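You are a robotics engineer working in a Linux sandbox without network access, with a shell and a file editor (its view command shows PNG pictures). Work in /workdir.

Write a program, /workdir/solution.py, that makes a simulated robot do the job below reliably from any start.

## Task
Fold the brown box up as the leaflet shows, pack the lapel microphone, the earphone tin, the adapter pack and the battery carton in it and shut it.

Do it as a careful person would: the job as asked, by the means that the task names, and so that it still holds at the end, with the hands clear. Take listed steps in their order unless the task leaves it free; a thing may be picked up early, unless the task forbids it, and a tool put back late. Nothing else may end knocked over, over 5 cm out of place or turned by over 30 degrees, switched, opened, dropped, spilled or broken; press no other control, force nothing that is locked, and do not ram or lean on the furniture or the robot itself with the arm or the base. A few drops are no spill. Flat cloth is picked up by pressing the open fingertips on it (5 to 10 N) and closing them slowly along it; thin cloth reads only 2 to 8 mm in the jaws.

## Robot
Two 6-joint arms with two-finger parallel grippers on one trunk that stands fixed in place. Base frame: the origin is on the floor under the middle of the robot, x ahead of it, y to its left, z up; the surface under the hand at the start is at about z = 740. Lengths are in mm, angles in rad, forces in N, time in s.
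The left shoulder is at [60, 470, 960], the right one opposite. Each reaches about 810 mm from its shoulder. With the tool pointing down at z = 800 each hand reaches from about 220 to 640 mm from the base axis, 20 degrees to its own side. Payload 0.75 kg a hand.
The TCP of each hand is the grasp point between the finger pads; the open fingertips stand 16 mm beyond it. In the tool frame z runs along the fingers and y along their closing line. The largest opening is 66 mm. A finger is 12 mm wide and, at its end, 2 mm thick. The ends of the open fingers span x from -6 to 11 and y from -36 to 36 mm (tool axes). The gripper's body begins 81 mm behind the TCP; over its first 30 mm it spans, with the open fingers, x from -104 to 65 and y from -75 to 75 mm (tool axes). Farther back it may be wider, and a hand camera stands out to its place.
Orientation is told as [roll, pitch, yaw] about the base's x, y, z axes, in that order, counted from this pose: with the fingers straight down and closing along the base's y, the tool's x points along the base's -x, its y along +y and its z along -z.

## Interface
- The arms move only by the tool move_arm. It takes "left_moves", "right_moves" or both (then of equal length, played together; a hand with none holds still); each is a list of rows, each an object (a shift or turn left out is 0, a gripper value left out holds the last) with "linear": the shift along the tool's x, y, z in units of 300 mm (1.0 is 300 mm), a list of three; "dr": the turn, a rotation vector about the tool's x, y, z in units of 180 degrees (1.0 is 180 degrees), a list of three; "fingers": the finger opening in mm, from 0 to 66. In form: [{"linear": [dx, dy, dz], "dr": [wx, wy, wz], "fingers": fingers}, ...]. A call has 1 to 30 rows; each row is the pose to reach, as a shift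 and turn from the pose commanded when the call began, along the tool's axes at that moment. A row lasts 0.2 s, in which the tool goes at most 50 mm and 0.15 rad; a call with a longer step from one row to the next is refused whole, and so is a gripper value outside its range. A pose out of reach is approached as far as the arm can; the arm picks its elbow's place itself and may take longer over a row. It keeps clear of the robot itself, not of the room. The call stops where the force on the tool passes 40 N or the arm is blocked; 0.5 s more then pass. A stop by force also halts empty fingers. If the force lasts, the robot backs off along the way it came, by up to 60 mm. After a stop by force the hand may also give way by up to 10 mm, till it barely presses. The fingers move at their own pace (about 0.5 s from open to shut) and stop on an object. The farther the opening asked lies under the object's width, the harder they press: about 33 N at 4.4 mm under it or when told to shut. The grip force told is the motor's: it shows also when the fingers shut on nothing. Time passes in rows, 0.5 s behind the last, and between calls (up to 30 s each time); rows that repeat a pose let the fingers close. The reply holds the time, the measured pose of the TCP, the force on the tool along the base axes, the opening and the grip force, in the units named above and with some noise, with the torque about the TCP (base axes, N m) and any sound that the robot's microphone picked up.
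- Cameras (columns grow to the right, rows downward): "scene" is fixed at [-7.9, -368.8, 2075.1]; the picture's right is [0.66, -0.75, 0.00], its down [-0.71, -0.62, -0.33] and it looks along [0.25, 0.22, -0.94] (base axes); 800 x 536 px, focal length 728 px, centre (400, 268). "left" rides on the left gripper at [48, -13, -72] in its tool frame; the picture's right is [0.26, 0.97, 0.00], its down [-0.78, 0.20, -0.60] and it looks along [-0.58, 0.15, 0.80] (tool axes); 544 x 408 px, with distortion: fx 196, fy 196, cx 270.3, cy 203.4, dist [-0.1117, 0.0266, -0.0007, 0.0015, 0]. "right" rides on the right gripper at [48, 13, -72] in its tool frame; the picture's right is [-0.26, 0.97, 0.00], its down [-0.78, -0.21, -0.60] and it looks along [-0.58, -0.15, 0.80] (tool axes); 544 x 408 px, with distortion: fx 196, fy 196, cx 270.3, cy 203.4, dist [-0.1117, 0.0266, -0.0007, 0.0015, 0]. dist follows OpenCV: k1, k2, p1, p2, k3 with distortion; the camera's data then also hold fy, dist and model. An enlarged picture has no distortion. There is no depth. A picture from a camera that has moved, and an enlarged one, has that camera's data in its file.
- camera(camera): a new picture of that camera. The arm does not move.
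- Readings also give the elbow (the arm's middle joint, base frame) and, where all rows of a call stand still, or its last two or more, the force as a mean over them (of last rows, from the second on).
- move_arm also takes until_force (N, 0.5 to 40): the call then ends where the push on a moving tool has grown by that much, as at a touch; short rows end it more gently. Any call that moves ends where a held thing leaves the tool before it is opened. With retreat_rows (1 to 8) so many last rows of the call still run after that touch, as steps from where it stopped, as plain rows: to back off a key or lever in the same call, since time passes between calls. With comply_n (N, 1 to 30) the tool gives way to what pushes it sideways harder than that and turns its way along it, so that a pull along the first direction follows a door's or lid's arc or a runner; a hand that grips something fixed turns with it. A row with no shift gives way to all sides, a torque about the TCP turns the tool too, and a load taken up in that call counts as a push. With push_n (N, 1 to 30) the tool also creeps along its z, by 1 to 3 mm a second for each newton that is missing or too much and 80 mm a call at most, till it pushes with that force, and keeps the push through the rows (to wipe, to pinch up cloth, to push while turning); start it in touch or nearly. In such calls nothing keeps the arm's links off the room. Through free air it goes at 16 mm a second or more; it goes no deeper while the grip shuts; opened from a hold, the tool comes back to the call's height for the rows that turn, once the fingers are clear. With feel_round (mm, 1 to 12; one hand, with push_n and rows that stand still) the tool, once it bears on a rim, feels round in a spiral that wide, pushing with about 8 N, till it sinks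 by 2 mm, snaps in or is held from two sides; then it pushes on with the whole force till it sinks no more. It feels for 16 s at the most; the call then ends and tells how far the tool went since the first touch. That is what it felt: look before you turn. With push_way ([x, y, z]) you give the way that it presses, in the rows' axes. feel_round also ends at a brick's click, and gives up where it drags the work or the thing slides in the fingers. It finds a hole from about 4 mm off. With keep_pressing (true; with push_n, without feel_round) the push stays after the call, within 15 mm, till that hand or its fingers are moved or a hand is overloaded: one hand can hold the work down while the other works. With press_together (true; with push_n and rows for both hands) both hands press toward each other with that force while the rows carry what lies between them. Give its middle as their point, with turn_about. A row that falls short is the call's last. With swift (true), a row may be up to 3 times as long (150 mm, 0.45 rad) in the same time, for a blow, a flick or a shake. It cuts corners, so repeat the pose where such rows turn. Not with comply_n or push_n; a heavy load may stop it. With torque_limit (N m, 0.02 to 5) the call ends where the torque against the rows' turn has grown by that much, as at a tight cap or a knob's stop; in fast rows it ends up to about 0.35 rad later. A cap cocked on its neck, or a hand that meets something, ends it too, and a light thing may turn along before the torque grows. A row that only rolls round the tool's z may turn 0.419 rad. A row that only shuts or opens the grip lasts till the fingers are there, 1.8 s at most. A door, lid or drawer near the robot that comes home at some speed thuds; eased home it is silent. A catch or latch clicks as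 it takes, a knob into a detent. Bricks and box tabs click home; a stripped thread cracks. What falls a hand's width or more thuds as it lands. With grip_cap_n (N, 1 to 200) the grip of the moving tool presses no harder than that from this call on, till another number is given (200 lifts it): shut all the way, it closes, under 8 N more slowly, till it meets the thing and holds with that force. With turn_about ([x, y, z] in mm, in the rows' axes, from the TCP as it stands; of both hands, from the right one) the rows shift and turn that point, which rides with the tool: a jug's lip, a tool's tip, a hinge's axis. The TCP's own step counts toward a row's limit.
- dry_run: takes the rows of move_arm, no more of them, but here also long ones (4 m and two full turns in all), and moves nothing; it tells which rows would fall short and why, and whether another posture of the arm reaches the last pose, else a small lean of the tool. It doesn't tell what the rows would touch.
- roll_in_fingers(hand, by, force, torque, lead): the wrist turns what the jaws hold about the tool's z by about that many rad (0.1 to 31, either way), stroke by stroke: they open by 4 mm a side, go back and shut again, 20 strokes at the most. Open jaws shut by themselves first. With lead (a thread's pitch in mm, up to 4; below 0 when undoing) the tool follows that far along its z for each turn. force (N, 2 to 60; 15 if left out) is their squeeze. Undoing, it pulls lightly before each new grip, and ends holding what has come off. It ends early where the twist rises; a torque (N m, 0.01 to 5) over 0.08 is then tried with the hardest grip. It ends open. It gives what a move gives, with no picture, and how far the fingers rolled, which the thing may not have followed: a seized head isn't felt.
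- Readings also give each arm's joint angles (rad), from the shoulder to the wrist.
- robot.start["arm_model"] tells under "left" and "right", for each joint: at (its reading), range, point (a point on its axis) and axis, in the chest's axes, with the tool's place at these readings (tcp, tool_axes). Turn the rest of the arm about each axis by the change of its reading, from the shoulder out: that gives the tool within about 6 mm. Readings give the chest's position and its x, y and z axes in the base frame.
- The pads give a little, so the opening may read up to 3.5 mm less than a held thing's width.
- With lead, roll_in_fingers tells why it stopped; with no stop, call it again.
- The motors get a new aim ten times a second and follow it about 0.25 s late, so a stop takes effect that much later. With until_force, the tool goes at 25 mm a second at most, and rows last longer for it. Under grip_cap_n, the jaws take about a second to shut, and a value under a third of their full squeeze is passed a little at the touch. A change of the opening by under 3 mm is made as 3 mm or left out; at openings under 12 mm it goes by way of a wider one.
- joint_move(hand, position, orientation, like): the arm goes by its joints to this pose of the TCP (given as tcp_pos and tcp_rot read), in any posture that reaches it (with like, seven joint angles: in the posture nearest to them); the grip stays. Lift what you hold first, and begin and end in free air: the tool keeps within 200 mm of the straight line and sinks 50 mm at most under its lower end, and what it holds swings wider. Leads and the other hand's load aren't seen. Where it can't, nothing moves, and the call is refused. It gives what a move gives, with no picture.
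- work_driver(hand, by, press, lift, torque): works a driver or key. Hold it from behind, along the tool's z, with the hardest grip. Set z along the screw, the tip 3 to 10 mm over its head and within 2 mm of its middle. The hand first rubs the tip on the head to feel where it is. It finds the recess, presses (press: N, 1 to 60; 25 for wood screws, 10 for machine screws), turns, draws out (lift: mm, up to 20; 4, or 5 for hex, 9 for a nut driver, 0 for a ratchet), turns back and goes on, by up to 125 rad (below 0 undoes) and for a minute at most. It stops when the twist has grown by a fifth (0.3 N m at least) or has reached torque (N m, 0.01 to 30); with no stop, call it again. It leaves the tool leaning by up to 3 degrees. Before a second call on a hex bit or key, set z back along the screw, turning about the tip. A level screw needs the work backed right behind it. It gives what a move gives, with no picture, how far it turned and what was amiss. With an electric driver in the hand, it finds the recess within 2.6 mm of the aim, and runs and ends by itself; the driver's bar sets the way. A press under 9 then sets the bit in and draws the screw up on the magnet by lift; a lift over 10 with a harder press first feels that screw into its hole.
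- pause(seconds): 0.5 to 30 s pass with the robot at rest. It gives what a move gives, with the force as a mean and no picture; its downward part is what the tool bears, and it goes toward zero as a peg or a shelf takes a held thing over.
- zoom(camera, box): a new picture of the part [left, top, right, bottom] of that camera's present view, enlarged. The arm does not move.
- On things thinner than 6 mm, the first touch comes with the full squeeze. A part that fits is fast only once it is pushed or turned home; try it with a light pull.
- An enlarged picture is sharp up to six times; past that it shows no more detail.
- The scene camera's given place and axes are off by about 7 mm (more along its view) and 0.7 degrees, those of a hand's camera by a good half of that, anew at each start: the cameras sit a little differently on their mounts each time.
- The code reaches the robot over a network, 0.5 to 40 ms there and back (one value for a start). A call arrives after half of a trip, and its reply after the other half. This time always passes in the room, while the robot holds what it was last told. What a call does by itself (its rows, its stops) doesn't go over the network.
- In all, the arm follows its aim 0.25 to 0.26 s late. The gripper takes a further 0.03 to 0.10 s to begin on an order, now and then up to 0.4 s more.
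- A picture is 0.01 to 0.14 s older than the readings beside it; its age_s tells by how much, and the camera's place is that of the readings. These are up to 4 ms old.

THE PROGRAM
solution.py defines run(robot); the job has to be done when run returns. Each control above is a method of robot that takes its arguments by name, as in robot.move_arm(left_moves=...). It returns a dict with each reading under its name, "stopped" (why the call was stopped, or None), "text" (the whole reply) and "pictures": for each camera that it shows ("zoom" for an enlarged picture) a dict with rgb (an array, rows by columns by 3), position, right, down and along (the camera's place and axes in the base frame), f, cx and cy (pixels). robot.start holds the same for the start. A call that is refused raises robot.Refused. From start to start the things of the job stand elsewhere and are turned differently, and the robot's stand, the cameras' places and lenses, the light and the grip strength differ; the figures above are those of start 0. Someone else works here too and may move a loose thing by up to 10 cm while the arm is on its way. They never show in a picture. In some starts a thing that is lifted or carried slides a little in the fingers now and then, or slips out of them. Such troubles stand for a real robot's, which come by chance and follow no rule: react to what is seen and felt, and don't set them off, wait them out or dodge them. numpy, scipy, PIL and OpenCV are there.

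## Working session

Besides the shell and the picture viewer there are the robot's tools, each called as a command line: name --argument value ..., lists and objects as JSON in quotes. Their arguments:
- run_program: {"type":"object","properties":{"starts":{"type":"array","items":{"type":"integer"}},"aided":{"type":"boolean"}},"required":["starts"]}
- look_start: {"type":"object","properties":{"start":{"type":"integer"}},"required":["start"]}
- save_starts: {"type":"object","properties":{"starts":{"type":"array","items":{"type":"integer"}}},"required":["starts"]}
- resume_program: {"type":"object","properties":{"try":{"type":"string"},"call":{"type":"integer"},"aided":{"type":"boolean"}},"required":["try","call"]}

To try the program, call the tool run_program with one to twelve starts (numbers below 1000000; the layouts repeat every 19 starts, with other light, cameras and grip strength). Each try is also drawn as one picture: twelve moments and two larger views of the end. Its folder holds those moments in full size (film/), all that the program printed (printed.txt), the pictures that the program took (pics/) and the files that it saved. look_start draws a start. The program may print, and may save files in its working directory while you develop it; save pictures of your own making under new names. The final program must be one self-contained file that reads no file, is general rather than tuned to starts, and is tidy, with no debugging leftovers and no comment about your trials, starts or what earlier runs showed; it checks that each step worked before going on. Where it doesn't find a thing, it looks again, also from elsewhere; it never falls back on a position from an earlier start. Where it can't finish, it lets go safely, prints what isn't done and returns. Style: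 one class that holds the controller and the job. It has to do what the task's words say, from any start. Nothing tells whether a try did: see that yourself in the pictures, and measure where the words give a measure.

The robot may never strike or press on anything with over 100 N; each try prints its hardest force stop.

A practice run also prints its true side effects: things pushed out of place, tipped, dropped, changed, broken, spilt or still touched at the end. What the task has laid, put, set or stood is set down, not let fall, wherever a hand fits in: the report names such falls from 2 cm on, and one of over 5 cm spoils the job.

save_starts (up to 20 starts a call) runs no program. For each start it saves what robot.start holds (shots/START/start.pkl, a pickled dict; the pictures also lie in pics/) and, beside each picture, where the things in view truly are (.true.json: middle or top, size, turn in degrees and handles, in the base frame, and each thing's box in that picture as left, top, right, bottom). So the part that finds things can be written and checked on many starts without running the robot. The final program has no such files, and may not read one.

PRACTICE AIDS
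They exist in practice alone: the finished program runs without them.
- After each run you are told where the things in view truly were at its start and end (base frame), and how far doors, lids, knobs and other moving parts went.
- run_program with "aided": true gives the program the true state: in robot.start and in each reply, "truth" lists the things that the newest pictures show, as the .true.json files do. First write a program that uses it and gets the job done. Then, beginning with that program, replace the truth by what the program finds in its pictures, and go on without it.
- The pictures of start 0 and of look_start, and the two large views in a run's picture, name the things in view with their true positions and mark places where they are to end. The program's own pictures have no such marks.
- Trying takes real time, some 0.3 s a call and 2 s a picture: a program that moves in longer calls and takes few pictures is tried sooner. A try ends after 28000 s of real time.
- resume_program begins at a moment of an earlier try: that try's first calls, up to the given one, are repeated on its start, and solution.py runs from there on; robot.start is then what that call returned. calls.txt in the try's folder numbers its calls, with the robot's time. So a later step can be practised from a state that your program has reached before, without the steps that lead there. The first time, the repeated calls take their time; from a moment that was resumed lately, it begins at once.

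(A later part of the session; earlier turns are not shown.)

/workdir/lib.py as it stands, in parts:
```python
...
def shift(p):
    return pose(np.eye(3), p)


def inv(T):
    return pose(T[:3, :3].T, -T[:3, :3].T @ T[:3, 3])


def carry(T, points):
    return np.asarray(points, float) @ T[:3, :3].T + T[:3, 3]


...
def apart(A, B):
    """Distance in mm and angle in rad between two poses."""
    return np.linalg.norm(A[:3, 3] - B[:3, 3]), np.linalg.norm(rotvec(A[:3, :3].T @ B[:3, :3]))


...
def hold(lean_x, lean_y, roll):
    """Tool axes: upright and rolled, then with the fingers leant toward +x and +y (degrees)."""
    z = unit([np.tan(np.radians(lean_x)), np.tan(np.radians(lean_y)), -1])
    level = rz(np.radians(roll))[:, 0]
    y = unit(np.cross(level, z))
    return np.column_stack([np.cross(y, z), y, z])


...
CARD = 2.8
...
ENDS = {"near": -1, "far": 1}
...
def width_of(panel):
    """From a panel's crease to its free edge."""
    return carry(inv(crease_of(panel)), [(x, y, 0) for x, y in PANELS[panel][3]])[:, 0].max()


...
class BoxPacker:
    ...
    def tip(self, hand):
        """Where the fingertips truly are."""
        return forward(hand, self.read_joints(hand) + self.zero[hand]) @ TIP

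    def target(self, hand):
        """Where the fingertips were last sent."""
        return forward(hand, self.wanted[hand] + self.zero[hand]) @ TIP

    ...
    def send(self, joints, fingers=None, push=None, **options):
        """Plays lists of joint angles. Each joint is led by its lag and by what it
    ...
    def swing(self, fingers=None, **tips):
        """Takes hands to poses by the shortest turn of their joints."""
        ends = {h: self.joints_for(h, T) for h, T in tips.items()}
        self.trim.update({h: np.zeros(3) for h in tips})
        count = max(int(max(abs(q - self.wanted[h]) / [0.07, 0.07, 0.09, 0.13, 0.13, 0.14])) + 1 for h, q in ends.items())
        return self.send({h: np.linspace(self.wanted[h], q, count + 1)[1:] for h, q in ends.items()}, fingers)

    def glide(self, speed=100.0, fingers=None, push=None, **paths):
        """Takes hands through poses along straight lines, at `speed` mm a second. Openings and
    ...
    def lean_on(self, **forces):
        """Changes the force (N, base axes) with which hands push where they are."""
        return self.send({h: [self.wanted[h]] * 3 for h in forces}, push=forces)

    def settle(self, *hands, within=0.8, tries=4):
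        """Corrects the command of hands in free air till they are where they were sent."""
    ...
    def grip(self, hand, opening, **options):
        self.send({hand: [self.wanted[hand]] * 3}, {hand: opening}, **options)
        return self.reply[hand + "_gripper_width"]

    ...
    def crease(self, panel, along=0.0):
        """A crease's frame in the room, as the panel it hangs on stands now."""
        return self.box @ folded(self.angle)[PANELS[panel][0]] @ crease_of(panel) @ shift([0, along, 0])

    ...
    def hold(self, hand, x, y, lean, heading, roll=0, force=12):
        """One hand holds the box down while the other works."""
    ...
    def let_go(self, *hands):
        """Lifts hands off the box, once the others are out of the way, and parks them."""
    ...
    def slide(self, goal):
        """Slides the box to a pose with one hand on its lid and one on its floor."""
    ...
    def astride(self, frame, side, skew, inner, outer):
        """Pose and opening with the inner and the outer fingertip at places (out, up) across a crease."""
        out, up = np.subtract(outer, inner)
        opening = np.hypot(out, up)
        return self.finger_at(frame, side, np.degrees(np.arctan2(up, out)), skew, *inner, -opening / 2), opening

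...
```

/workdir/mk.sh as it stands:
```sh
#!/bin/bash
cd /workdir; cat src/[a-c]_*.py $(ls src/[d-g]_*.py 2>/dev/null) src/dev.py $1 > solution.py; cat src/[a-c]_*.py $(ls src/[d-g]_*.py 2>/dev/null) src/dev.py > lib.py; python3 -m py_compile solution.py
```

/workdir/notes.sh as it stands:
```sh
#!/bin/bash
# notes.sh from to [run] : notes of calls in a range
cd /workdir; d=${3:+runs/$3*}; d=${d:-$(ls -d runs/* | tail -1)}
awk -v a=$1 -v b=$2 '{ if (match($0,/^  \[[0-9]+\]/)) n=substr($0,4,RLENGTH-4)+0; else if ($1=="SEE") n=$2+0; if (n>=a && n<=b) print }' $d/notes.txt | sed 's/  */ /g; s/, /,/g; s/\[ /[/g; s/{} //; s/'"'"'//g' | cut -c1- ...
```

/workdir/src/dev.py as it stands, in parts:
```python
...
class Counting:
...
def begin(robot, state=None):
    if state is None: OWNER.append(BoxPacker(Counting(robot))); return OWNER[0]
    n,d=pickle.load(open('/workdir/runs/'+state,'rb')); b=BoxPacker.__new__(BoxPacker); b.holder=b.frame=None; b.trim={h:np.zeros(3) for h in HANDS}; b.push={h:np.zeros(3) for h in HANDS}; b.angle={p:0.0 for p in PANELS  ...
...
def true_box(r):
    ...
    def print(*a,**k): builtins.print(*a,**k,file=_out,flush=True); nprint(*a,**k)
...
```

```bash
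cd /workdir; ./notes.sh 78 385 048_start2 | grep -v "slid\|easiest right\|^SEE" | cut -c1-170
```

```text
 [92] l shut [-10,3,0] [48,2,-2] e [-1 3 -1] w59 g11 box [0 0] 0.4
 [93] l 40 [13,-8,3] e [2 -8 -13] w0 g11 box [-1 1] 0.6
 [95] l open [11,-5,5] [16,-5,8] e [2 -5 -10] w6 g0 box [-1 1] 0.5
 [105] l shut [-12,1,0] [49,0,-2] e [-1 1 -1] w61 g12 box [-1 1] 0.6
 [106] l 40 [7,-7,1] [11,-7,4] e [-1 -6 -13] w5 g0 box [-2 1] 0.8
 [108] l open [9,-5,4] [15,-5,7] e [1 -4 -10] w6 g0 box [-1 1] 0.7
 [116] l shut [-13,-2,0] [49,-3,-2] e [0 -2 -1] w62 g12 box [-2 1] 0.9
 [117] l 40 [-3,-8,1] [13,-8,10] e [-4 -7 -10] w18 g0 box [-2 1] 0.9
 [119] l open [9,-7,3] [14,-8,6] e [2 -7 -11] w6 g0 box [-2 1] 1.0
STEP lift the near side 127
 easiest left (-1,0,0) 18.4
 [141] l shut [-11,2,1] [49,1,-2] e [-1 2 -1] w60 g13 box [0 0] 0.1
 [142] l 40 [7,-6,2] [14,-6,6] e [-1 -6 -12] w8 g1 box [-1 0] 0.3
 [144] l open [10,-4,3] [16,-4,7] e [2 -3 -11] w8 g0 box [-1 0] 0.3
 [154] l shut [-11,1,1] [49,0,-2] e [0 1 -1] w60 g11 box [-1 0] 0.6
 [155] l 40 [1,-7,2] [16,-7,11] e [-2 -6 -10] w18 g0 box [-2 0] 0.5
 [157] l open [11,-5,5] [16,-5,8] e [3 -5 -10] w6 g0 box [-1 0] 0.5
 [166] l shut [-14,0,1] [49,-2,-2] e [0 0 -1] w63 g11 box [-2 0] 0.7
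 [167] l 40 [-7,-4,1] [15,-5,14] e [-5 -4 -8] w26 g0 {near side: 5.3} box [-2 1] 0.9
 [169] l open [8,-6,3] [13,-6,6] e [1 -5 -12] w6 g0 box [-3 1] 1.0
STEP lift the near side 176
 easiest left (-1,0,0) 18.8
 [188] l shut [-11,1,0] [48,-1,-2] e [1 0 -1] w59 g11 box [-2 1] 0.9
 [189] l 40 [0,0,1] [40,-1,25] e [10 0 -3] w46 g11 {near side: 39.4} box [-2 1] 0.8
 [191] l open [-8,3,2] [37,2,28] e [4 3 -1] w53 g0 {near side: 17.9} box [-1 1] 0.9
STEP lift the far side 198
 easiest left (1,0,0) 0.8
 [212] l shut [-11,-1,-1] [49,-1,-3] e [-1 -1 -2] w60 g11 box [0 0] -0.2
 [213] l 40 [-1,-1,1] [6,-1,5] e [-13 2 -13] w8 g0 box [-2 1] 0.7
 [215] l open [8,-1,12] [13,-1,15] e [-5 1 -3] w6 g0 box [-2 1] 0.8
 [226] l shut [-9,-5,-1] [49,-5,-3] e [-3 -2 -2] w58 g11 box [-2 1] 0.7
 [227] l 40 [5,-1,2] e [-13 4 -14] w0 g0 box [-4 2] 1.7
 [229] l open [11,-4,12] [16,-4,15] e [-4 1 -3] w6 g0 box [-4 2] 1.7
 [238] l shut [-7,-3,-1] [48,-5,-3] e [-4 1 -2] w55 g11 box [-3 2] 1.2
 [239] l 40 [4,-2,3] e [-13 3 -13] w1 g0 box [-3 2] 1.4
 [241] l open [10,-2,10] [16,-2,13] e [-4 3 -4] w7 g0 box [-3 2] 1.4
STEP lift the far side 248
 easiest left (1,0,0) 3.2
 [263] l shut [-10,-2,-1] [49,-2,-3] e [-1 -3 -2] w59 g13 box [0 0] -0.2
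 [264] l 40 [1,-2,1] [11,-2,6] e [-12 2 -12] w11 g0 box [-4 1] 1.4
 [266] l open [12,-3,11] [18,-3,14] e [-3 1 -4] w6 g0 box [-4 1] 1.4
 [275] l shut [-5,-2,-1] [49,-4,-3] e [-3 0 -2] w54 g12 box [-3 1] 1.0
 [276] l 40 [0,-3,1] [8,-3,6] e [-14 1 -13] w9 g0 box [-3 1] 1.2
 [278] l open [12,1,9] [17,1,12] e [-3 4 -5] w6 g0 box [-4 1] 1.3
 [289] l shut [-5,-3,-1] [49,-4,-3] e [-2 0 -2] w53 g12 box [-3 1] 0.8
 [290] l 40 [7,1,2] e [-12 5 -14] w0 g24 box [-4 2] 1.6
 [292] l open [13,-1,12] [18,-2,15] e [-3 3 -2] w6 g0 box [-4 1] 1.6
 easiest left 12 4.0
 easiest left 12 7.7
STEP lift the far side 335
 easiest left (1,-10,-10) 4.3
 [348] l shut [-9,-6,0] [49,-6,-2] e [-1 0 -2] w57 g12 box [0 0] -0.1
 [349] l 40 [4,-4,3] e [-12 6 -14] w0 g7 box [-3 1] 1.3
 [351] l open [10,-7,13] [15,-7,16] e [-4 2 -2] w6 g0 box [-3 1] 1.3
 [361] l shut [-4,-8,0] [48,-9,-2] e [-2 1 -2] w52 g12 box [-2 1] 1.1
 [362] l 40 [3,-6,2] [15,-6,9] e [-10 6 -12] w15 g0 box [-5 2] 2.2
 [364] l open [13,-9,13] [18,-10,16] e [-3 2 -2] w6 g0 box [-5 2] 2.1
 [374] l shut [-3,-11,0] [49,-12,-2] e [-2 0 -2] w52 g13 box [-3 2] 1.6
 [375] l 40 [3,-7,2] [8,-7,4] e [-13 5 -14] w6 g0 box [-4 3] 1.9
 [377] l open [9,-10,11] [14,-10,14] e [-6 2 -4] w6 g0 box [-4 3] 1.8
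GIVEUP lift the far side 385
```

```bash
cd /workdir; ./notes.sh 364 397 048_start1 | cut -c1-250; ./notes.sh 35 53 048_start1;  ./notes.sh 35 71 048_start3 | grep -v SEE
```

```text
 [371] r beside [60,0,43] [110,0,0] e [1 0 0] w66 g0 box [0 0] -0.0
 [372] r f0 [0. 1. -1.] [51,5,43] [102,4,0] e [6 5 0] w66 g0 box [0 0] -0.0
 [373] r f1 [1. 4. -2.] [46,0,45] [97,0,3] e [3 0 -5] w66 g0 {front wall: 1.8,inner wall: 6.8} box [0 0] -0.0
 [374] r f2 [0. 4. 0.] [37,-2,62] [88,-3,20] e [0 -2 -1] w66 g0 {front wall: 8.8,wall top: 7.3,inner wall: 10.6} box [0 0] 0.0
 [375] r f3 [1. 5. 1.] [26,-2,83] [76,-2,41] e [1 -2 -1] w66 g0 {front wall: 19.3,wall top: 10.8,inner wall: 13.5} box [0 0] 0.0
 [376] r f4 [2. 6. 0.] [3,1,101] [53,1,58] e [1 1 1] w66 g0 {front wall: 39.8} box [0 0] 0.0
 [377] r f5 [2. 7. -1.] [-26,2,111] [25,2,68] e [1 2 2] w66 g0 {front wall: 64.9,wall top: 8.8,inner wall: 11.3} box [0 0] 0.0
 [378] r f6 [2. 8. -2.] [-56,-3,110] [-6,-3,68] e [-1 -3 0] w66 g0 {near front ear: 90.9,front wall: 90.6,wall top: 7.5,inner wall: 9.7,far front ear: 90.9} box [0 0] 0.0
 [379] r f0 [3. 8. -2.] [-58,2,109] [-8,2,66] e [3 2 0] w66 g0 {near front ear: 107.3,front wall: 92.0,wall top: 10.6,inner wall: 10.8,far front ear: 105.1} box [0 0] 0.0
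 [380] r f0 [4. 10. -3.] [-64,3,107] [-14,2,65] e [2 3 3] w66 g0 {near side: 79.0,near front ear: 124.5,front wall: 95.0,wall top: 17.1,inner wall: 14.7,far front ear: 139.6} box [0 0] 0.0
 [381] r insist [4. 13. -5.] [-66,3,107] [-15,2,65] e [0 3 3] w66 g0 {near side: 76.2,near front ear: 128.4,front wall: 96.9,far side: 80.0,far front ear: 144.6} box [0 0] 0.0
 [382] r f0 [4. 12. -6.] [-71,3,106] [-21,2,63] e [-3 3 7] w66 g0 {near side: 72.0,near front ear: 143.2,front wall: 102.0,far side: 73.9,far front ear: 150.5} box [0 0] 0.0
 [383] r insist [2. 11. -8.] [-73,2,104] [-24,2,62] e [-5 2 5] w65 g0 {near side: 70.3,near front ear: 148.0,front wall: 103.9,far side: 70.9,wall top: 20.5} box [0 0] 0.0
 [384] r insist [-1. 6. -8.] [-73,1,104] [-24,2,62] e [-5 2 5] w65 g0 {near side: 69.0,near front ear: 145.8,far side: 69.4,far front ear: 147.0} box [0 0] 0.0
 [385] r insist [-3. 1. -7.] [-70,0,101] [-20,0,59] e [-2 0 2] w65 g0 {front wall: 105.0,wall top: 17.5,inner wall: 11.8} box [0 0] 0.0
 [386] r f0 [-4. -1. -7.] [-59,-5,75] [-7,-6,35] e [10 -5 -17] w66 g0 {near side: 67.4,near front ear: 137.2,front wall: 102.5,far side: 67.7,wall top: 7.0,inner wall: 7.2,far front ear: 138.1} box [0 0] 0.0
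 [387] r insist [-1. 5. -3.] [-58,-6,71] [-6,-7,31] e [11 -6 -21] w66 g1 {near front ear: 126.2,front wall: 100.5,far front ear: 128.0} box [0 0] 0.0
 [388] r insist [2. 11. 2.] [-61,-1,77] [-9,-2,36] e [8 -1 -16] w66 g0 {near side: 66.4,near front ear: 143.5,front wall: 104.9,far front ear: 146.2} box [0 0] 0.0
 [389] r insist [2. 11. 8.] [-65,6,90] [-15,4,48] e [3 5 -3] w66 g0 {near side: 65.5,near front ear: 149.8,front wall: 106.8,far side: 65.9,far front ear: 151.0} box [0 0] 0.0
 [390] r held [-68,5,95] [-18,3,52] e [0 5 1] w66 g0 {near side: 61.6,near front ear: 147.9,front wall: 109.3,far side: 61.8,far front ear: 148.3} box [0 0] 0.0
 [391] r back [4,0,115] [55,0,73] e [2 0 -3] w66 g0 {near side: 69.4,near front ear: 87.9,front wall: 62.8,far side: 70.8,far front ear: 88.8} box [0 -1] -0.1
SEE 397 raise_the_front_wall [436. 98.] 1.9 {front wall: 62.7,wall top: 7.3,inner wall: 7.4,near side: 69.4,near front ear: 87.9,near back ear: 87.0,far side: 70.8,far front ear: 88.8,far back ear: 87.8}
STEP raise the front wall 397
 easiest left (35,np.int64(-82)) 13.0
 easiest right (-1,-40,0) 18.2
 [42] l slid [-3. 3. -9.] [-20,248,4] e [-1 -2 0] w0 g25 box [-9 35] 6.7
 [42] r slid [-1. 4. -9.] [-26,-5,5] e [10 -5 0] w0 g26 box [-9 35] 6.7
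 [43] l slid [-2. 3. -9.] [-20,248,4] e [-2 -1 0] w0 g25 box [-9 36] 6.8
 [43] r slid [-4. 4. -9.] [-26,-5,5] e [9 -4 0] w0 g26 box [-9 36] 6.8
 [44] l slid [-1. 4. -9.] [-20,248,4] e [-2 -1 0] w0 g25 box [-9 36] 6.8
 [44] r slid [-6. 3. -9.] [-26,-5,5] e [9 -4 0] w0 g26 box [-9 36] 6.8
 [45] l slid [2. 3. -9.] [-20,248,4] e [-2 -1 0] w0 g25 box [-9 37] 6.8
 [45] r slid [-8. 3. -9.] [-27,-5,5] e [8 -4 0] w0 g26 box [-9 37] 6.8
 [46] l slid [4. 3. -9.] [-20,249,4] e [-2 0 0] w0 g26 box [-11 37] 6.6
 [46] r slid [-10. 2. -9.] [-27,-5,5] e [7 -3 0] w0 g26 box [-11 37] 6.6
SEE 53 slide_the_box [436. 86.] -3.4 {}
STEP lift the front edge 53
 easiest left (35,np.int64(-82)) 17.9
 easiest right (1,0,20) 0.1
 [42] l slid [-3. 2. -9.] [-31,253,3] e [-3 -1 -1] w0 g20 box [-43 33] 8.4
 [42] r slid [-3. 3. -9.] [-32,-4,4] e [18 -9 -1] w0 g21 box [-43 33] 8.4
 [43] l slid [-1. 2. -9.] [-32,253,3] e [-3 -1 -1] w0 g21 box [-43 33] 8.4
 [43] r slid [-7. 3. -9.] [-32,-4,4] e [18 -9 -1] w0 g21 box [-43 33] 8.4
 [44] l slid [2. 1. -9.] [-31,254,4] e [-3 2 0] w0 g21 box [-47 35] 7.5
 [44] r slid [-10. 4. -9.] [-35,-2,4] e [11 -5 -1] w0 g21 box [-47 35] 7.5
 [45] l slid [6. -1. -9.] [-14,243,4] e [-1 3 0] w0 g20 box [-71 43] 5.5
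 [45] r slid [-13. 3. -9.] [-39,-1,4] e [-16 9 -1] w0 g22 box [-71 43] 5.5
 [46] l slid [7. -2. -9.] [-13,240,5] e [1 0 1] w0 g21 box [-72 43] 5.4
 [46] r slid [-11. 0. -9.] [-39,-1,4] e [-17 9 -1] w0 g22 box [-72 43] 5.4
STEP slide the box 53
 easiest left 12 10.0
 easiest right 24 3.0
 [60] l slid [-4. -0. -9.] [-14,240,4] e [-1 1 0] w0 g21 box [0 1] 0.7
 [60] r slid [2. -3. -9.] [-29,-5,3] e [-4 4 -2] w0 g21 box [0 1] 0.7
 [61] l slid [-3. -1. -9.] [-15,239,3] e [-2 0 -1] w0 g20 box [1 0] 0.7
 [61] r slid [1. -7. -9.] [-29,-6,3] e [-4 3 -2] w0 g22 box [1 0] 0.7
 [62] l slid [-1. -2. -9.] [-15,239,3] e [-2 0 -1] w0 g21 box [1 0] 0.8
 [62] r slid [1. -9. -9.] [-29,-6,3] e [-4 3 -2] w0 g21 box [1 0] 0.8
 [63] l slid [1. -2. -9.] [-15,239,4] e [-2 -2 0] w0 g21 box [1 -1] 0.9
 [63] r slid [1. -10. -9.] [-29,-6,3] e [-3 2 -2] w0 g22 box [1 -1] 0.9
 [64] l slid [3. -2. -9.] [-15,239,4] e [-2 -2 0] w0 g21 box [1 -1] 0.8
 [64] r slid [2. -10. -9.] [-29,-6,3] e [-3 1 -2] w0 g21 box [1 -1] 0.8
STEP slide the box 71
 easiest left 12 10.0
 easiest right 24 3.1
```

```bash
cd /workdir; cat > e16.py <<'E'
def trial(b,hand,panel,along,P,S,speed,back=12.5,skew=0,upto=8,dwell=0,side=None):
    frame=b.crease(panel,along); width=width_of(panel)
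    def rolled(angle):
        a=np.radians(angle)
        edge=(width*np.cos(a),width*np.sin(a)-CARD/2+0.3) if angle else (66-back,-CARD/2+0.3)
        return b.astride(frame,side,skew,(-back,CARD/2),edge)[0]
    start=rolled(0)
    if apart(b.target(hand),start)[0]>60: b.swing(fingers={hand:66},**{hand:shift([0,0,70])@start})
    b.glide(fingers={hand:66},**{hand:[shift([0,0,9])@start]})
    b.glide(speed=15,**{hand:shift([0,0,3])@start}); b.settle(hand,tries=2); b.glide(speed=15,**{hand:start})
    b.lean_on(**{hand:[0,0,-P]}); F=b.reply[hand+'_wrist_force']
    w=b.grip(hand,0,grip_cap_n=S); g=b.reply[hand+'_grip_force']; c=carry(inv(frame)@b.tip(hand),[[0,-side*w/2,0],[0,side*w/2,0]])[:,::2]
    b.glide(speed=speed,**{hand:[rolled(a) for a in np.linspace(1,upto,3)]}); w2=b.reply[hand+'_gripper_width']; c2=carry(inv(frame)@b.tip(hand),[[0,-side*w2/2,0],[0,side*w2/2,0]])[:,::2]
    print(panel,'P',P,'S',S,'v',speed,'back',back,'skew',skew,'Fz %.0f g %.0f'%(F[2],g),c.round(1).ravel(),c2.round(1).ravel(),'ANGLE',KNOWN[panel],flush=True) if 0 else print(panel,'P',P,'S',S,'v',speed,'back',back,'skew',skew,'Fz %.0f g %.0f'%(F[2],g),c.round(1).ravel(),c2.round(1).ravel(),'ANGLE',KNOWN[panel])
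    b.send({hand:[b.wanted[hand]]*2},{hand:66},{hand:[[0,0,-5],[0,0,0]]},grip_cap_n=200)
    b.glide(**{hand:shift([0,0,15])@start}); b.box=b.C@true_box(b.robot.last)
def run(robot):
    b=begin(robot,'048_start2/state_77.pkl')
    b.hold("right",0,-115,35,82)
    for end,side in (('near',-1),('far',1)):
        for P,S,v,kw in [(17,13,40,{}),(17,13,8,{}),(17,13,120,{}),(17,20,40,{}),(17,8,40,{}),(24,13,40,{}),(24,20,40,{}),(10,13,40,{}),(17,13,40,dict(skew=8)),(17,13,40,dict(skew=-8)),(17,13,40,dict(back=6))]:
            trial(b,'left',end+' side',66*ENDS[end],P,S,v,side=side,**kw)
        b.glide(left=shift([0,0,70])@b.target('left'))
E
./mk.sh e16.py
```

```text
(no output)
```

resume_program --try "048_start2" --call 77 --aided true

```text
start 2: the program ran to its end; ended at 476 s after 226 calls; force stops 0; side effects: kit box front is still touched; picture: runs/049_start2/film.png
truly, at the start (base frame, mm): brown box middle [436.0, 49.0, 741.0], turned 1.0 degrees; lapel microphone middle [528.0, -280.0, 754.0], turned -84.0 degrees; brown box inside top [436.0, 51.0, 743.0], turned 1.0 degrees; earphone tin middle [447.0, -283.0, 754.0], turned -87.0 degrees; adapter pack middle [372.0, -287.0, 754.0], turned -90.0 degrees; battery carton middle [305.0, -290.0, 753.0], turned -83.0 degrees; goods tray middle [420.0, -285.0, 745.0], turned -87.0 degrees; brown box left side middle [314.0, 47.0, 741.0], turned to 0.0 degrees (shut 90.0, open 0.0); brown box left back ear middle [312.0, 163.0, 741.0], turned to 0.0 degrees (shut 90.0, open 0.0); brown box left front ear middle [317.0, -71.0, 741.0], turned to -0.0 degrees (shut 90.0, open 0.0); brown box inner wall middle [439.0, -122.0, 741.0], turned to 0.0 degrees (shut 90.0, open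 0.0); brown box back wall middle [433.0, 166.0, 741.0], turned to -0.0 degrees (shut 90.0, open 0.0); brown box front wall middle [438.0, -67.0, 741.0], turned to -0.0 degrees (shut 90.0, open 0.0); brown box wall top middle [439.0, -95.0, 741.0], turned to -0.0 degrees (shut 90.0, open 0.0); brown box left lid wing middle [320.0, 278.0, 741.0], turned to 0.0 degrees (shut 90.0, open 0.0); brown box lid middle [431.0, 277.0, 741.0], turned to 0.0 degrees (shut 90.0, open 0.0)
truly, at the end (base frame, mm): brown box middle [400.0, 84.0, 741.0], turned 19.0 degrees; lapel microphone middle [528.0, -280.0, 754.0], turned -84.0 degrees; brown box inside top [399.0, 86.0, 743.0], turned 19.0 degrees; earphone tin middle [447.0, -283.0, 754.0], turned -87.0 degrees; adapter pack middle [372.0, -287.0, 754.0], turned -90.0 degrees; battery carton middle [305.0, -290.0, 753.0], turned -83.0 degrees; brown box front wall middle [437.0, -26.0, 741.0], turned to -0.1 degrees (shut 90.0, open 0.0); brown box wall top middle [446.0, -52.0, 742.0], turned to 1.8 degrees (shut 90.0, open 0.0); brown box inner wall middle [455.0, -78.0, 745.0], turned to 6.5 degrees (shut 90.0, open 0.0); brown box right back ear middle [477.0, 232.0, 742.0], turned to 0.3 degrees (shut 90.0, open 0.0); brown box right side middle [515.0, 123.0, 742.0], turned to 0.0 degrees (shut 90.0, open 0.0); brown box right front ear middle [552.0, 12.0, 742.0], turned to 0.0 degrees (shut 90.0, open 0.0); brown box left front ear middle [323.0, -66.0, 742.0], turned to 0.0 degrees (shut 90.0, open 0.0); brown box left side middle [285.0, 45.0, 742.0], turned to 0.4 degrees (shut 90.0, open 0.0); brown box back wall middle [363.0, 194.0, 742.0], turned to 0.0 degrees (shut 90.0, open 0.0); brown box right lid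 wing middle [431.0, 338.0, 742.0], turned to 0.1 degrees (shut 90.0, open 0.0)
truly, parts that move: brown box left side turns from 90 (shut) to 0 (open) degrees: 0 at the start, 0 to 8.9 on the way, 0.4 at the end; brown box left back ear turns from 90 (shut) to 0 (open) degrees: 0 at the start, 0 to 0.2 on the way, 0.2 at the end; brown box left front ear turns from 90 (shut) to 0 (open) degrees: -0 at the start, -0 to -0 on the way, 0 at the end; brown box inner wall turns from 90 (shut) to 0 (open) degrees: 0 at the start, -0.1 to 20.8 on the way, 6.5 at the end; brown box back wall turns from 90 (shut) to 0 (open) degrees: -0 at the start, -0 to 0.2 on the way, 0 at the end; brown box front wall turns from 90 (shut) to 0 (open) degrees: -0 at the start, -0.2 to 0.1 on the way, -0.1 at the end; brown box wall top turns from 90 (shut) to 0 (open) degrees: -0 at the start, -0 to 13.6 on the way, 1.8 at the end; brown box left lid wing turns from 90 (shut) to 0 (open) degrees: 0 at the start, 0 to 0.1 on the way, 0.1 at the end
```

```bash
cd /workdir; cat $(ls -d runs/* | tail -1)/out.txt | cut -c1-200
```

```text
  easiest right (35, np.int64(82)) 15.7
near side P 17 S 13 v 40 back 12.5 skew 0 Fz 21 g 12 [-11.2   0.5  48.2  -2.2] [-11.2   0.3  47.7   4.3] ANGLE 8.1
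near side P 17 S 13 v 8 back 12.5 skew 0 Fz 20 g 11 [-12.    0.4  49.1  -2.2] [-12.1   0.3  48.6   4.3] ANGLE 8.4
near side P 17 S 13 v 120 back 12.5 skew 0 Fz 21 g 12 [-9.   0.4 49.7 -2.3] [-8.9  0.5 49.4  4.2] ANGLE 8.2
near side P 17 S 20 v 40 back 12.5 skew 0 Fz 22 g 19 [-10.9   0.4  48.9  -2.2] [-10.    0.3  48.4   4.3] ANGLE 8.5
near side P 17 S 8 v 40 back 12.5 skew 0 Fz 20 g 5 [-11.2   0.5  53.5  -2.3] [-11.1   0.5  38.1   3.6] ANGLE 0.6
near side P 24 S 13 v 40 back 12.5 skew 0 Fz 28 g 12 [-7.   0.3 52.3 -2.3] [-7.2  0.5 51.7  4.5] ANGLE 8.6
near side P 24 S 20 v 40 back 12.5 skew 0 Fz 33 g 19 [-7.3  0.4 51.3 -2.2] [-7.6  0.5 50.6  4.1] ANGLE 8.4
near side P 10 S 13 v 40 back 12.5 skew 0 Fz 13 g 11 [-8.7  0.5 48.7 -2. ] [-7.1  0.7 48.1  4.7] ANGLE 8.9
near side P 17 S 13 v 40 back 12.5 skew 8 Fz 22 g 11 [-10.2   1.4  50.2  -1.1] [-10.3   1.2  49.5   5.5] ANGLE 8.1
near side P 17 S 13 v 40 back 12.5 skew -8 Fz 20 g 12 [-5.9  0.8 48.6 -1.7] [-6.1  0.9 48.   4.3] ANGLE 7.6
near side P 17 S 13 v 40 back 6 skew 0 Fz 21 g 12 [-2.9  0.6 49.7 -2. ] [-2.8  0.5 49.3  4.3] ANGLE 8.1
far side P 17 S 13 v 40 back 12.5 skew 0 Fz 18 g 12 [-11.   -0.6  48.9  -3.1] [-8.9  0.1 45.9  3.8] ANGLE 7.7
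far side P 17 S 13 v 8 back 12.5 skew 0 Fz 22 g 11 [-11.5  -0.6  49.   -3.3] [-9.4 -0.1 45.8  3.9] ANGLE 7.9
far side P 17 S 13 v 120 back 12.5 skew 0 Fz 22 g 12 [-13.   -0.5  48.8  -3.3] [-12.8   0.   47.5   3.9] ANGLE 8.1
far side P 17 S 20 v 40 back 12.5 skew 0 Fz 23 g 17 [-9.9 -0.6 48.7 -3.4] [ 2.5  0.1 38.9  2.6] ANGLE -0.0
far side P 17 S 8 v 40 back 12.5 skew 0 Fz 22 g 6 [-13.4  -0.7  51.   -3.5] [-13.5  -0.1  48.7   3.8] ANGLE 7.7
far side P 24 S 13 v 40 back 12.5 skew 0 Fz 26 g 11 [-11.7  -0.7  49.2  -3.4] [-13.8  -0.2  46.7   3.4] ANGLE 7.7
far side P 24 S 20 v 40 back 12.5 skew 0 Fz 26 g 18 [-9.3 -1.  49.5 -3.6] [-2.3 -0.1 44.   3.3] ANGLE 6.3
far side P 10 S 13 v 40 back 12.5 skew 0 Fz 15 g 13 [-10.9  -0.1  48.9  -2.8] [-2.7  0.6 43.4  3.9] ANGLE 6.5
far side P 17 S 13 v 40 back 12.5 skew 8 Fz 18 g 11 [-8.2 -0.  48.8 -2.5] [-2.9  1.2 42.4  4.4] ANGLE 7.5
far side P 17 S 13 v 40 back 12.5 skew -8 Fz 23 g 12 [-11.1   0.5  49.6  -2.1] [-3.5  1.2 43.4  4.5] ANGLE 7.3
far side P 17 S 13 v 40 back 6 skew 0 Fz 22 g 13 [-6.5 -0.5 49.7 -3.1] [-0.2  0.2 46.5  4. ] ANGLE 8.0
```

```bash
cd /workdir; cat > e16.py <<'E'
def trial(b,hand,panel,along,P0,P,S,speed=40,back=12.5,skew=0,upto=40,side=None):
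    frame=b.crease(panel,along); width=width_of(panel)
    def rolled(angle):
        a=np.radians(angle)
        edge=(width*np.cos(a),width*np.sin(a)-CARD/2+0.3) if angle else (66-back,-CARD/2+0.3)
        return b.astride(frame,side,skew,(-back,CARD/2),edge)[0]
    def st():
        w=b.reply[hand+'_gripper_width']; c=carry(inv(b.C@true_box(b.robot.last)@inv(b.box)@frame)@b.tip(hand),[[0,-side*w/2,0],[0,side*w/2,0]])[:,::2]
        return 'w%.0f g%.0f Fz%.0f C%.0f a%.0f |'%(w,b.reply[hand+'_grip_force'],b.reply[hand+'_wrist_force'][2],c[0,0],KNOWN[panel])
    start=rolled(0)
    if apart(b.target(hand),start)[0]>60: b.swing(fingers={hand:66},**{hand:shift([0,0,70])@start})
    b.glide(fingers={hand:66},**{hand:[shift([0,0,9])@start]})
    b.glide(speed=15,**{hand:shift([0,0,3])@start}); b.settle(hand,tries=2); b.glide(speed=15,**{hand:start})
    b.lean_on(**{hand:[0,0,-P0]})
    b.grip(hand,0,grip_cap_n=S); out=[st()]
    if P!=P0: b.lean_on(**{hand:[0,0,-P]})
    for lo,hi in ((1,upto/2),(upto*0.6,upto*0.75),(upto*0.85,upto)):
        b.glide(speed=speed,**{hand:[rolled(a) for a in np.linspace(lo,hi,3)]}); out.append(st())
    b.glide(speed=80,**{hand:[rolled(a) for a in np.linspace(upto,1,5)]})
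    print(panel,'P',P0,P,'S',S,'v',speed,'back',back,'skew',skew,*out)
    b.send({hand:[b.wanted[hand]]*2},{hand:66},{hand:[[0,0,-5],[0,0,0]]},grip_cap_n=200)
    b.glide(**{hand:shift([0,0,15])@start}); b.box=b.C@true_box(b.robot.last)
def run(robot):
    b=begin(robot,'048_start2/state_77.pkl'); home=b.box.copy()
    for end,side in (('far',1),('near',-1)):
        b.hold("right",0,-115,35,82,force=15)
        for P0,P,S,kw in [(17,17,13,{}),(6,17,8,{}),(6,22,8,{}),(6,22,10,{}),(22,22,13,{}),(6,17,6,{}),(6,17,8,{}),(6,22,10,{})]:
            trial(b,'left',end+' side',66*ENDS[end],P0,P,S,side=side,**kw)
        b.glide(left=shift([0,0,70])@b.target('left')); b.let_go('right'); b.see('x')
E
./mk.sh e16.py
```

```text
(no output)
```

resume_program --try "048_start2" --call 77 --aided true

```text
start 2: the program crashed; ended at 170 s after 20 calls; force stops 1, the hardest at 40 N; side effects: kit box front is still touched; picture: runs/050_start2/film.png
truly, at the start (base frame, mm): brown box middle [436.0, 49.0, 741.0], turned 1.0 degrees; lapel microphone middle [528.0, -280.0, 754.0], turned -84.0 degrees; brown box inside top [436.0, 51.0, 743.0], turned 1.0 degrees; earphone tin middle [447.0, -283.0, 754.0], turned -87.0 degrees; adapter pack middle [372.0, -287.0, 754.0], turned -90.0 degrees; battery carton middle [305.0, -290.0, 753.0], turned -83.0 degrees; goods tray middle [420.0, -285.0, 745.0], turned -87.0 degrees; brown box left side middle [314.0, 47.0, 741.0], turned to 0.0 degrees (shut 90.0, open 0.0); brown box left back ear middle [312.0, 163.0, 741.0], turned to 0.0 degrees (shut 90.0, open 0.0); brown box left front ear middle [317.0, -71.0, 741.0], turned to -0.0 degrees (shut 90.0, open 0.0); brown box inner wall middle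 [439.0, -122.0, 741.0], turned to 0.0 degrees (shut 90.0, open 0.0); brown box back wall middle [433.0, 166.0, 741.0], turned to -0.0 degrees (shut 90.0, open 0.0); brown box front wall middle [438.0, -67.0, 741.0], turned to -0.0 degrees (shut 90.0, open 0.0); brown box wall top middle [439.0, -95.0, 741.0], turned to -0.0 degrees (shut 90.0, open 0.0); brown box left lid wing middle [320.0, 278.0, 741.0], turned to 0.0 degrees (shut 90.0, open 0.0); brown box lid middle [431.0, 277.0, 741.0], turned to 0.0 degrees (shut 90.0, open 0.0)
truly, at the end (base frame, mm): brown box middle [450.0, 86.0, 741.0], turned -3.0 degrees; lapel microphone middle [528.0, -280.0, 754.0], turned -84.0 degrees; brown box inside top [450.0, 87.0, 743.0], turned -3.0 degrees; earphone tin middle [447.0, -283.0, 754.0], turned -87.0 degrees; adapter pack middle [372.0, -287.0, 754.0], turned -90.0 degrees; battery carton middle [305.0, -290.0, 753.0], turned -83.0 degrees; brown box front wall middle [444.0, -30.0, 741.0], turned to -0.1 degrees (shut 90.0, open 0.0); brown box wall top middle [443.0, -58.0, 742.0], turned to 2.0 degrees (shut 90.0, open 0.0); brown box inner wall middle [442.0, -85.0, 745.0], turned to 6.3 degrees (shut 90.0, open 0.0); brown box right back ear middle [576.0, 196.0, 742.0], turned to 0.6 degrees (shut 90.0, open 0.0); brown box right side middle [571.0, 80.0, 741.0], turned to -0.0 degrees (shut 90.0, open 0.0); brown box back wall middle [455.0, 202.0, 742.0], turned to 0.0 degrees (shut 90.0, open 0.0); brown box right front ear middle [565.0, -37.0, 742.0], turned to 0.2 degrees (shut 90.0, open 0.0); brown box left front ear middle [323.0, -26.0, 742.0], turned to 0.0 degrees (shut 90.0, open 0.0); brown box right lid wing middle [571.0, 311.0,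 742.0], turned to 0.1 degrees (shut 90.0, open 0.0); brown box left side middle [329.0, 91.0, 742.0], turned to 0.2 degrees (shut 90.0, open 0.0)
truly, parts that move: brown box left side turns from 90 (shut) to 0 (open) degrees: 0 at the start, 0 to 0.2 on the way, 0.2 at the end; brown box left back ear turns from 90 (shut) to 0 (open) degrees: 0 at the start, 0 to 0.2 on the way, 0.2 at the end; brown box left front ear turns from 90 (shut) to 0 (open) degrees: -0 at the start, -0 to -0 on the way, 0 at the end; brown box inner wall turns from 90 (shut) to 0 (open) degrees: 0 at the start, 0 to 6.3 on the way, 6.3 at the end; brown box back wall turns from 90 (shut) to 0 (open) degrees: -0 at the start, -0 to 0.1 on the way, 0 at the end; brown box front wall turns from 90 (shut) to 0 (open) degrees: -0 at the start, -0.1 to -0 on the way, -0.1 at the end; brown box wall top turns from 90 (shut) to 0 (open) degrees: -0 at the start, -0 to 2.1 on the way, 2 at the end; brown box left lid wing turns from 90 (shut) to 0 (open) degrees: 0 at the start, 0 to 0.1 on the way, 0.1 at the end
Traceback (most recent call last):
  File "solution.py", line 1393, in run
    trial(b,'left',end+' side',66*ENDS[end],P0,P,S,side=side,**kw)
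    ~~~~~^^^^^^^^^^^^^^^^^^^^^^^^^^^^^^^^^^^^^^^^^^^^^^^^^^^^^^^^^
  File "solution.py", line 1377, in trial
    b.glide(fingers={hand:66},**{hand:[shift([0,0,9])@start]})
    ~~~~~~~^^^^^^^^^^^^^^^^^^^^^^^^^^^^^^^^^^^^^^^^^^^^^^^^^^^
  File "solution.py", line 532, in glide
    joints[h] += [self.joints_for(h, blend(p[i], p[i + 1], (k + 1) / count)) for k in range(count)]
                  ~~~~~~~~~~~~~~~^^^^^^^^^^^^^^^^^^^^^^^^^^^^^^^^^^^^^^^^^^^
  File "solution.py", line 455, in joints_for
    raise GiveUp(f"the {hand} hand can't reach {tip[:3, 3].round()}")
<run_path>.GiveUp: the left hand can't reach [567. 147. 751.]
```

```bash
cd /workdir; cat $(ls -d runs/* | tail -1)/out.txt | cut -c1-200
```

```text
  easiest right (35, np.int64(82)) 15.7
far side P 17 17 S 13 v 40 back 12.5 skew 0 w58 g13 Fz24 C-10 a0 | w43 g0 Fz10 C-4 a0 | w16 g1 Fz12 C-3 a0 | w0 g26 Fz1 C2 a0 |
STOP 96 stopped in row 2 (left hand): the force on the tool passed its limit at 40 N (the readings are from after the stop); the commanded pose is now the measured one ('left', [34, 64, 41, 3, 77, -55
```

```bash
cd /workdir; cat > e16.py <<'E'
def trial(b,hand,panel,along,P0,P,S,drift=0,pre=0,speed=40,back=12.5,skew=0,upto=40,side=None):
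    frame=b.crease(panel,along); width=width_of(panel)
    def rolled(angle):
        a=np.radians(angle)
        edge=(width*np.cos(a),width*np.sin(a)-CARD/2+0.3) if angle else (66-back,-CARD/2+0.3)
        return shift(-drift*angle/upto*frame[:3,0])@b.astride(frame,side,skew,(-back,CARD/2),edge)[0]
    def st():
        w=b.reply[hand+'_gripper_width']; F=b.C@true_box(b.robot.last)@inv(b.box)@frame; c=carry(inv(F)@b.tip(hand),[[0,-side*w/2,0],[0,side*w/2,0]]); m=(inv(frame)@F)[:3,3]
        return 'w%.0f C%.0f,%.0f B%.0f,%.0f a%.0f|'%(w,c[0,0],c[0,1],m[0],m[1],KNOWN[panel])
    start=rolled(0)
    b.swing(fingers={hand:66},**{hand:shift([0,0,50])@start})
    b.glide(fingers={hand:66},**{hand:[shift([0,0,9])@start]})
    b.glide(speed=15,**{hand:shift([0,0,3])@start}); b.settle(hand,tries=2); b.glide(speed=15,**{hand:start})
    b.lean_on(**{hand:[0,0,-P0]})
    b.grip(hand,0,grip_cap_n=S)
    if P!=P0 or pre: b.lean_on(**{hand:[0,0,-P]-pre*frame[:3,0]})
    out=[st()]
    for a in (8,16,24,32,40):
        b.glide(speed=speed,**{hand:[rolled(a-4),rolled(a)]}); out.append(st())
        if KNOWN[panel]<a/4: break
    else: b.glide(speed=80,**{hand:[rolled(a) for a in np.linspace(upto,1,5)]})
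    print(panel[:4],'P',P0,P,'S',S,'d',drift,pre,*out)
    b.send({hand:[b.wanted[hand]]*2},{hand:min(b.reply[hand+'_gripper_width']+7,66)},{hand:[[0,0,-5],[0,0,0]]},grip_cap_n=200)
    b.glide(**{hand:shift([0,0,30])@b.target(hand)}); b.box=b.C@true_box(b.robot.last)
def run(robot):
    b=begin(robot,'048_start2/state_77.pkl'); home=shift([430,90,740])
    b.hold("right",0,-115,35,82,force=15)
    for P0,P,S,d,pre in [(17,17,13,0,0),(6,17,8,0,0),(17,17,13,8,5),(6,12,8,8,5),(6,17,8,8,5),(10,10,10,0,8)]:
        for end,side in (('far',1),('near',-1)):
            trial(b,'left',end+' side',66*ENDS[end],P0,P,S,d,pre,side=side)
            if apart(b.box,home)[0]>16 or apart(b.box,home)[1]>0.09:
                b.glide(left=shift([0,0,70])@b.target('left')); b.let_go('right'); b.slide(home); b.box=b.C@true_box(b.robot.camera(camera='scene')); b.hold("right",0,-115,35,82,force=15)
E
./mk.sh e16.py
```

```text
(no output)
```

resume_program --try "048_start2" --call 77 --aided true

```text
start 2: the program ran to its end; ended at 658 s after 315 calls; force stops 0; side effects: kit box front is still touched; picture: runs/051_start2/film.png
truly, at the start (base frame, mm): brown box middle [436.0, 49.0, 741.0], turned 1.0 degrees; lapel microphone middle [528.0, -280.0, 754.0], turned -84.0 degrees; brown box inside top [436.0, 51.0, 743.0], turned 1.0 degrees; earphone tin middle [447.0, -283.0, 754.0], turned -87.0 degrees; adapter pack middle [372.0, -287.0, 754.0], turned -90.0 degrees; battery carton middle [305.0, -290.0, 753.0], turned -83.0 degrees; goods tray middle [420.0, -285.0, 745.0], turned -87.0 degrees; brown box left side middle [314.0, 47.0, 741.0], turned to 0.0 degrees (shut 90.0, open 0.0); brown box left back ear middle [312.0, 163.0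, 741.0], turned to 0.0 degrees (shut 90.0, open 0.0); brown box left front ear middle [317.0, -71.0, 741.0], turned to -0.0 degrees (shut 90.0, open 0.0); brown box inner wall middle [439.0, -122.0, 741.0], turned to 0.0 degrees (shut 90.0, open 0.0); brown box back wall middle [433.0, 166.0, 741.0], turned to -0.0 degrees (shut 90.0, open 0.0); brown box front wall middle [438.0, -67.0, 741.0], turned to -0.0 degrees (shut 90.0, open 0.0); brown box wall top middle [439.0, -95.0, 741.0], turned to -0.0 degrees (shut 90.0, open 0.0); brown box left lid wing middle [320.0, 278.0, 741.0], turned to 0.0 degrees (shut 90.0, open 0.0); brown box lid middle [431.0, 277.0, 741.0], turned to 0.0 degrees (shut 90.0, open 0.0)
truly, at the end (base frame, mm): brown box middle [435.0, 89.0, 741.0], turned 3.0 degrees; lapel microphone middle [528.0, -280.0, 754.0], turned -84.0 degrees; brown box inside top [435.0, 91.0, 743.0], turned 3.0 degrees; earphone tin middle [447.0, -283.0, 754.0], turned -87.0 degrees; adapter pack middle [372.0, -287.0, 754.0], turned -90.0 degrees; battery carton middle [305.0, -290.0, 753.0], turned -83.0 degrees; brown box front wall middle [441.0, -27.0, 741.0], turned to -0.1 degrees (shut 90.0, open 0.0); brown box wall top middle [443.0, -55.0, 742.0], turned to 1.6 degrees (shut 90.0, open 0.0); brown box inner wall middle [444.0, -82.0, 745.0], turned to 6.5 degrees (shut 90.0, open 0.0); brown box left front ear middle [332.0, -34.0, 762.0], turned to -0.2 degrees (shut 90.0, open 0.0); brown box right front ear middle [561.0, -21.0, 750.0], turned to 1.0 degrees (shut 90.0, open 0.0); brown box left side middle [325.0, 83.0, 762.0], turned to 58.1 degrees (shut 90.0, open 0.0); brown box right side middle [554.0, 96.0, 749.0], turned to 18.1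 degrees (shut 90.0, open 0.0); brown box back wall middle [428.0, 205.0, 742.0], turned to -0.0 degrees (shut 90.0, open 0.0); brown box left back ear middle [319.0, 198.0, 762.0], turned to 0.2 degrees (shut 90.0, open 0.0); goods tray middle [420.0, -285.0, 745.0], turned -87.0 degrees
truly, parts that move: brown box left side turns from 90 (shut) to 0 (open) degrees: 0 at the start, 0 to 111.5 on the way, 58.1 at the end; brown box left back ear turns from 90 (shut) to 0 (open) degrees: 0 at the start, 0 to 0.3 on the way, 0.2 at the end; brown box left front ear turns from 90 (shut) to 0 (open) degrees: -0 at the start, -0.3 to -0 on the way, -0.2 at the end; brown box inner wall turns from 90 (shut) to 0 (open) degrees: 0 at the start, 0 to 6.5 on the way, 6.5 at the end; brown box back wall turns from 90 (shut) to 0 (open) degrees: -0 at the start, -1.7 to 0.1 on the way, -0 at the end; brown box front wall turns from 90 (shut) to 0 (open) degrees: -0 at the start, -0.1 to 1.6 on the way, -0.1 at the end; brown box wall top turns from 90 (shut) to 0 (open) degrees: -0 at the start, -0 to 2.1 on the way, 1.6 at the end; brown box left lid wing turns from 90 (shut) to 0 (open) degrees: 0 at the start, 0 to 0.2 on the way, 0.2 at the end
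```

```bash
cd /workdir; grep -v easiest $(ls -d runs/* | tail -1)/out.txt | cut -c1-200
```

```text
far  P 17 17 S 13 d 0 0 w58 C-10,-1 B1,0 a0| w58 C-10,-1 B0,1 a8| w39 C-4,-0 B-3,3 a0|
near P 17 17 S 13 d 0 0 w61 C-13,0 B1,0 a0| w61 C-13,-0 B1,0 a8| w61 C-13,-0 B1,0 a15| w37 C-10,-2 B1,0 a0|
far  P 6 17 S 8 d 0 0 w61 C-12,0 B-0,0 a0| w60 C-12,0 B-1,1 a8| w54 C-12,0 B-1,1 a0|
near P 6 17 S 8 d 0 0 w61 C-12,-1 B-0,-0 a-0| w60 C-12,-1 B-0,-0 a8| w49 C-12,-1 B-0,-0 a0|
far  P 17 17 S 13 d 8 5 w62 C-14,-1 B-0,0 a-0| w62 C-13,-1 B-4,2 a8| w55 C-7,0 B-7,4 a15| w41 C-2,0 B-11,5 a2|
near P 17 17 S 13 d 8 5 w59 C-10,-0 B1,0 a0| w59 C-11,-0 B1,-0 a8| w58 C-11,-0 B1,-0 a16| w58 C-10,-0 B0,-0 a24| w56 C-10,-1 B0,-0 a32| w54 C-9,-0 B0,-0 a40|
far  P 6 12 S 8 d 8 5 w61 C-12,-1 B0,-0 a2| w60 C-12,-1 B-3,2 a9| w60 C-12,-1 B-6,3 a17| w59 C-12,-1 B-7,4 a25| w56 C-9,0 B-10,5 a32| w52 C-6,0 B-12,6 a38|
near P 6 12 S 8 d 8 5 w55 C-9,-1 B0,-0 a13| w55 C-9,-1 B-0,-0 a21| w54 C-9,-1 B-0,-0 a29| w53 C-9,-1 B-0,-0 a37| w52 C-9,-1 B-1,-0 a45| w51 C-9,-1 B-1,-0 a54|
far  P 6 17 S 8 d 8 5 w54 C-6,1 B-0,0 a12| w53 C-6,0 B-5,3 a18| w52 C-6,1 B-7,4 a25| w50 C-4,1 B-10,5 a32| w49 C-3,1 B-12,5 a39| w47 C-1,1 B-16,7 a45|
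near P 6 17 S 8 d 8 5 w53 C-9,-1 B-1,-0 a20| w52 C-9,-1 B-1,-0 a28| w51 C-9,-1 B-1,-0 a36| w50 C-9,-1 B-1,-0 a44| w49 C-9,-1 B-1,-0 a52| w48 C-9,-1 B-1,0 a60|
far  P 10 10 S 10 d 0 8 w55 C-10,-1 B0,0 a16| w44 C1,0 B-8,4 a23| w44 C1,0 B-8,4 a30| w43 C1,-1 B-9,5 a36| w43 C1,-1 B-10,5 a43| w42 C1,-1 B-10,5 a50|
near P 10 10 S 10 d 0 8 w30 C-5,0 B0,-0 a53| w22 C-3,-0 B0,-0 a66| w12 C-1,-2 B-0,-1 a82| w3 C-1,-3 B1,-1 a101| w3 C-2,-3 B1,-1 a105| w3 C-2,-3 B1,-2 a112|
```

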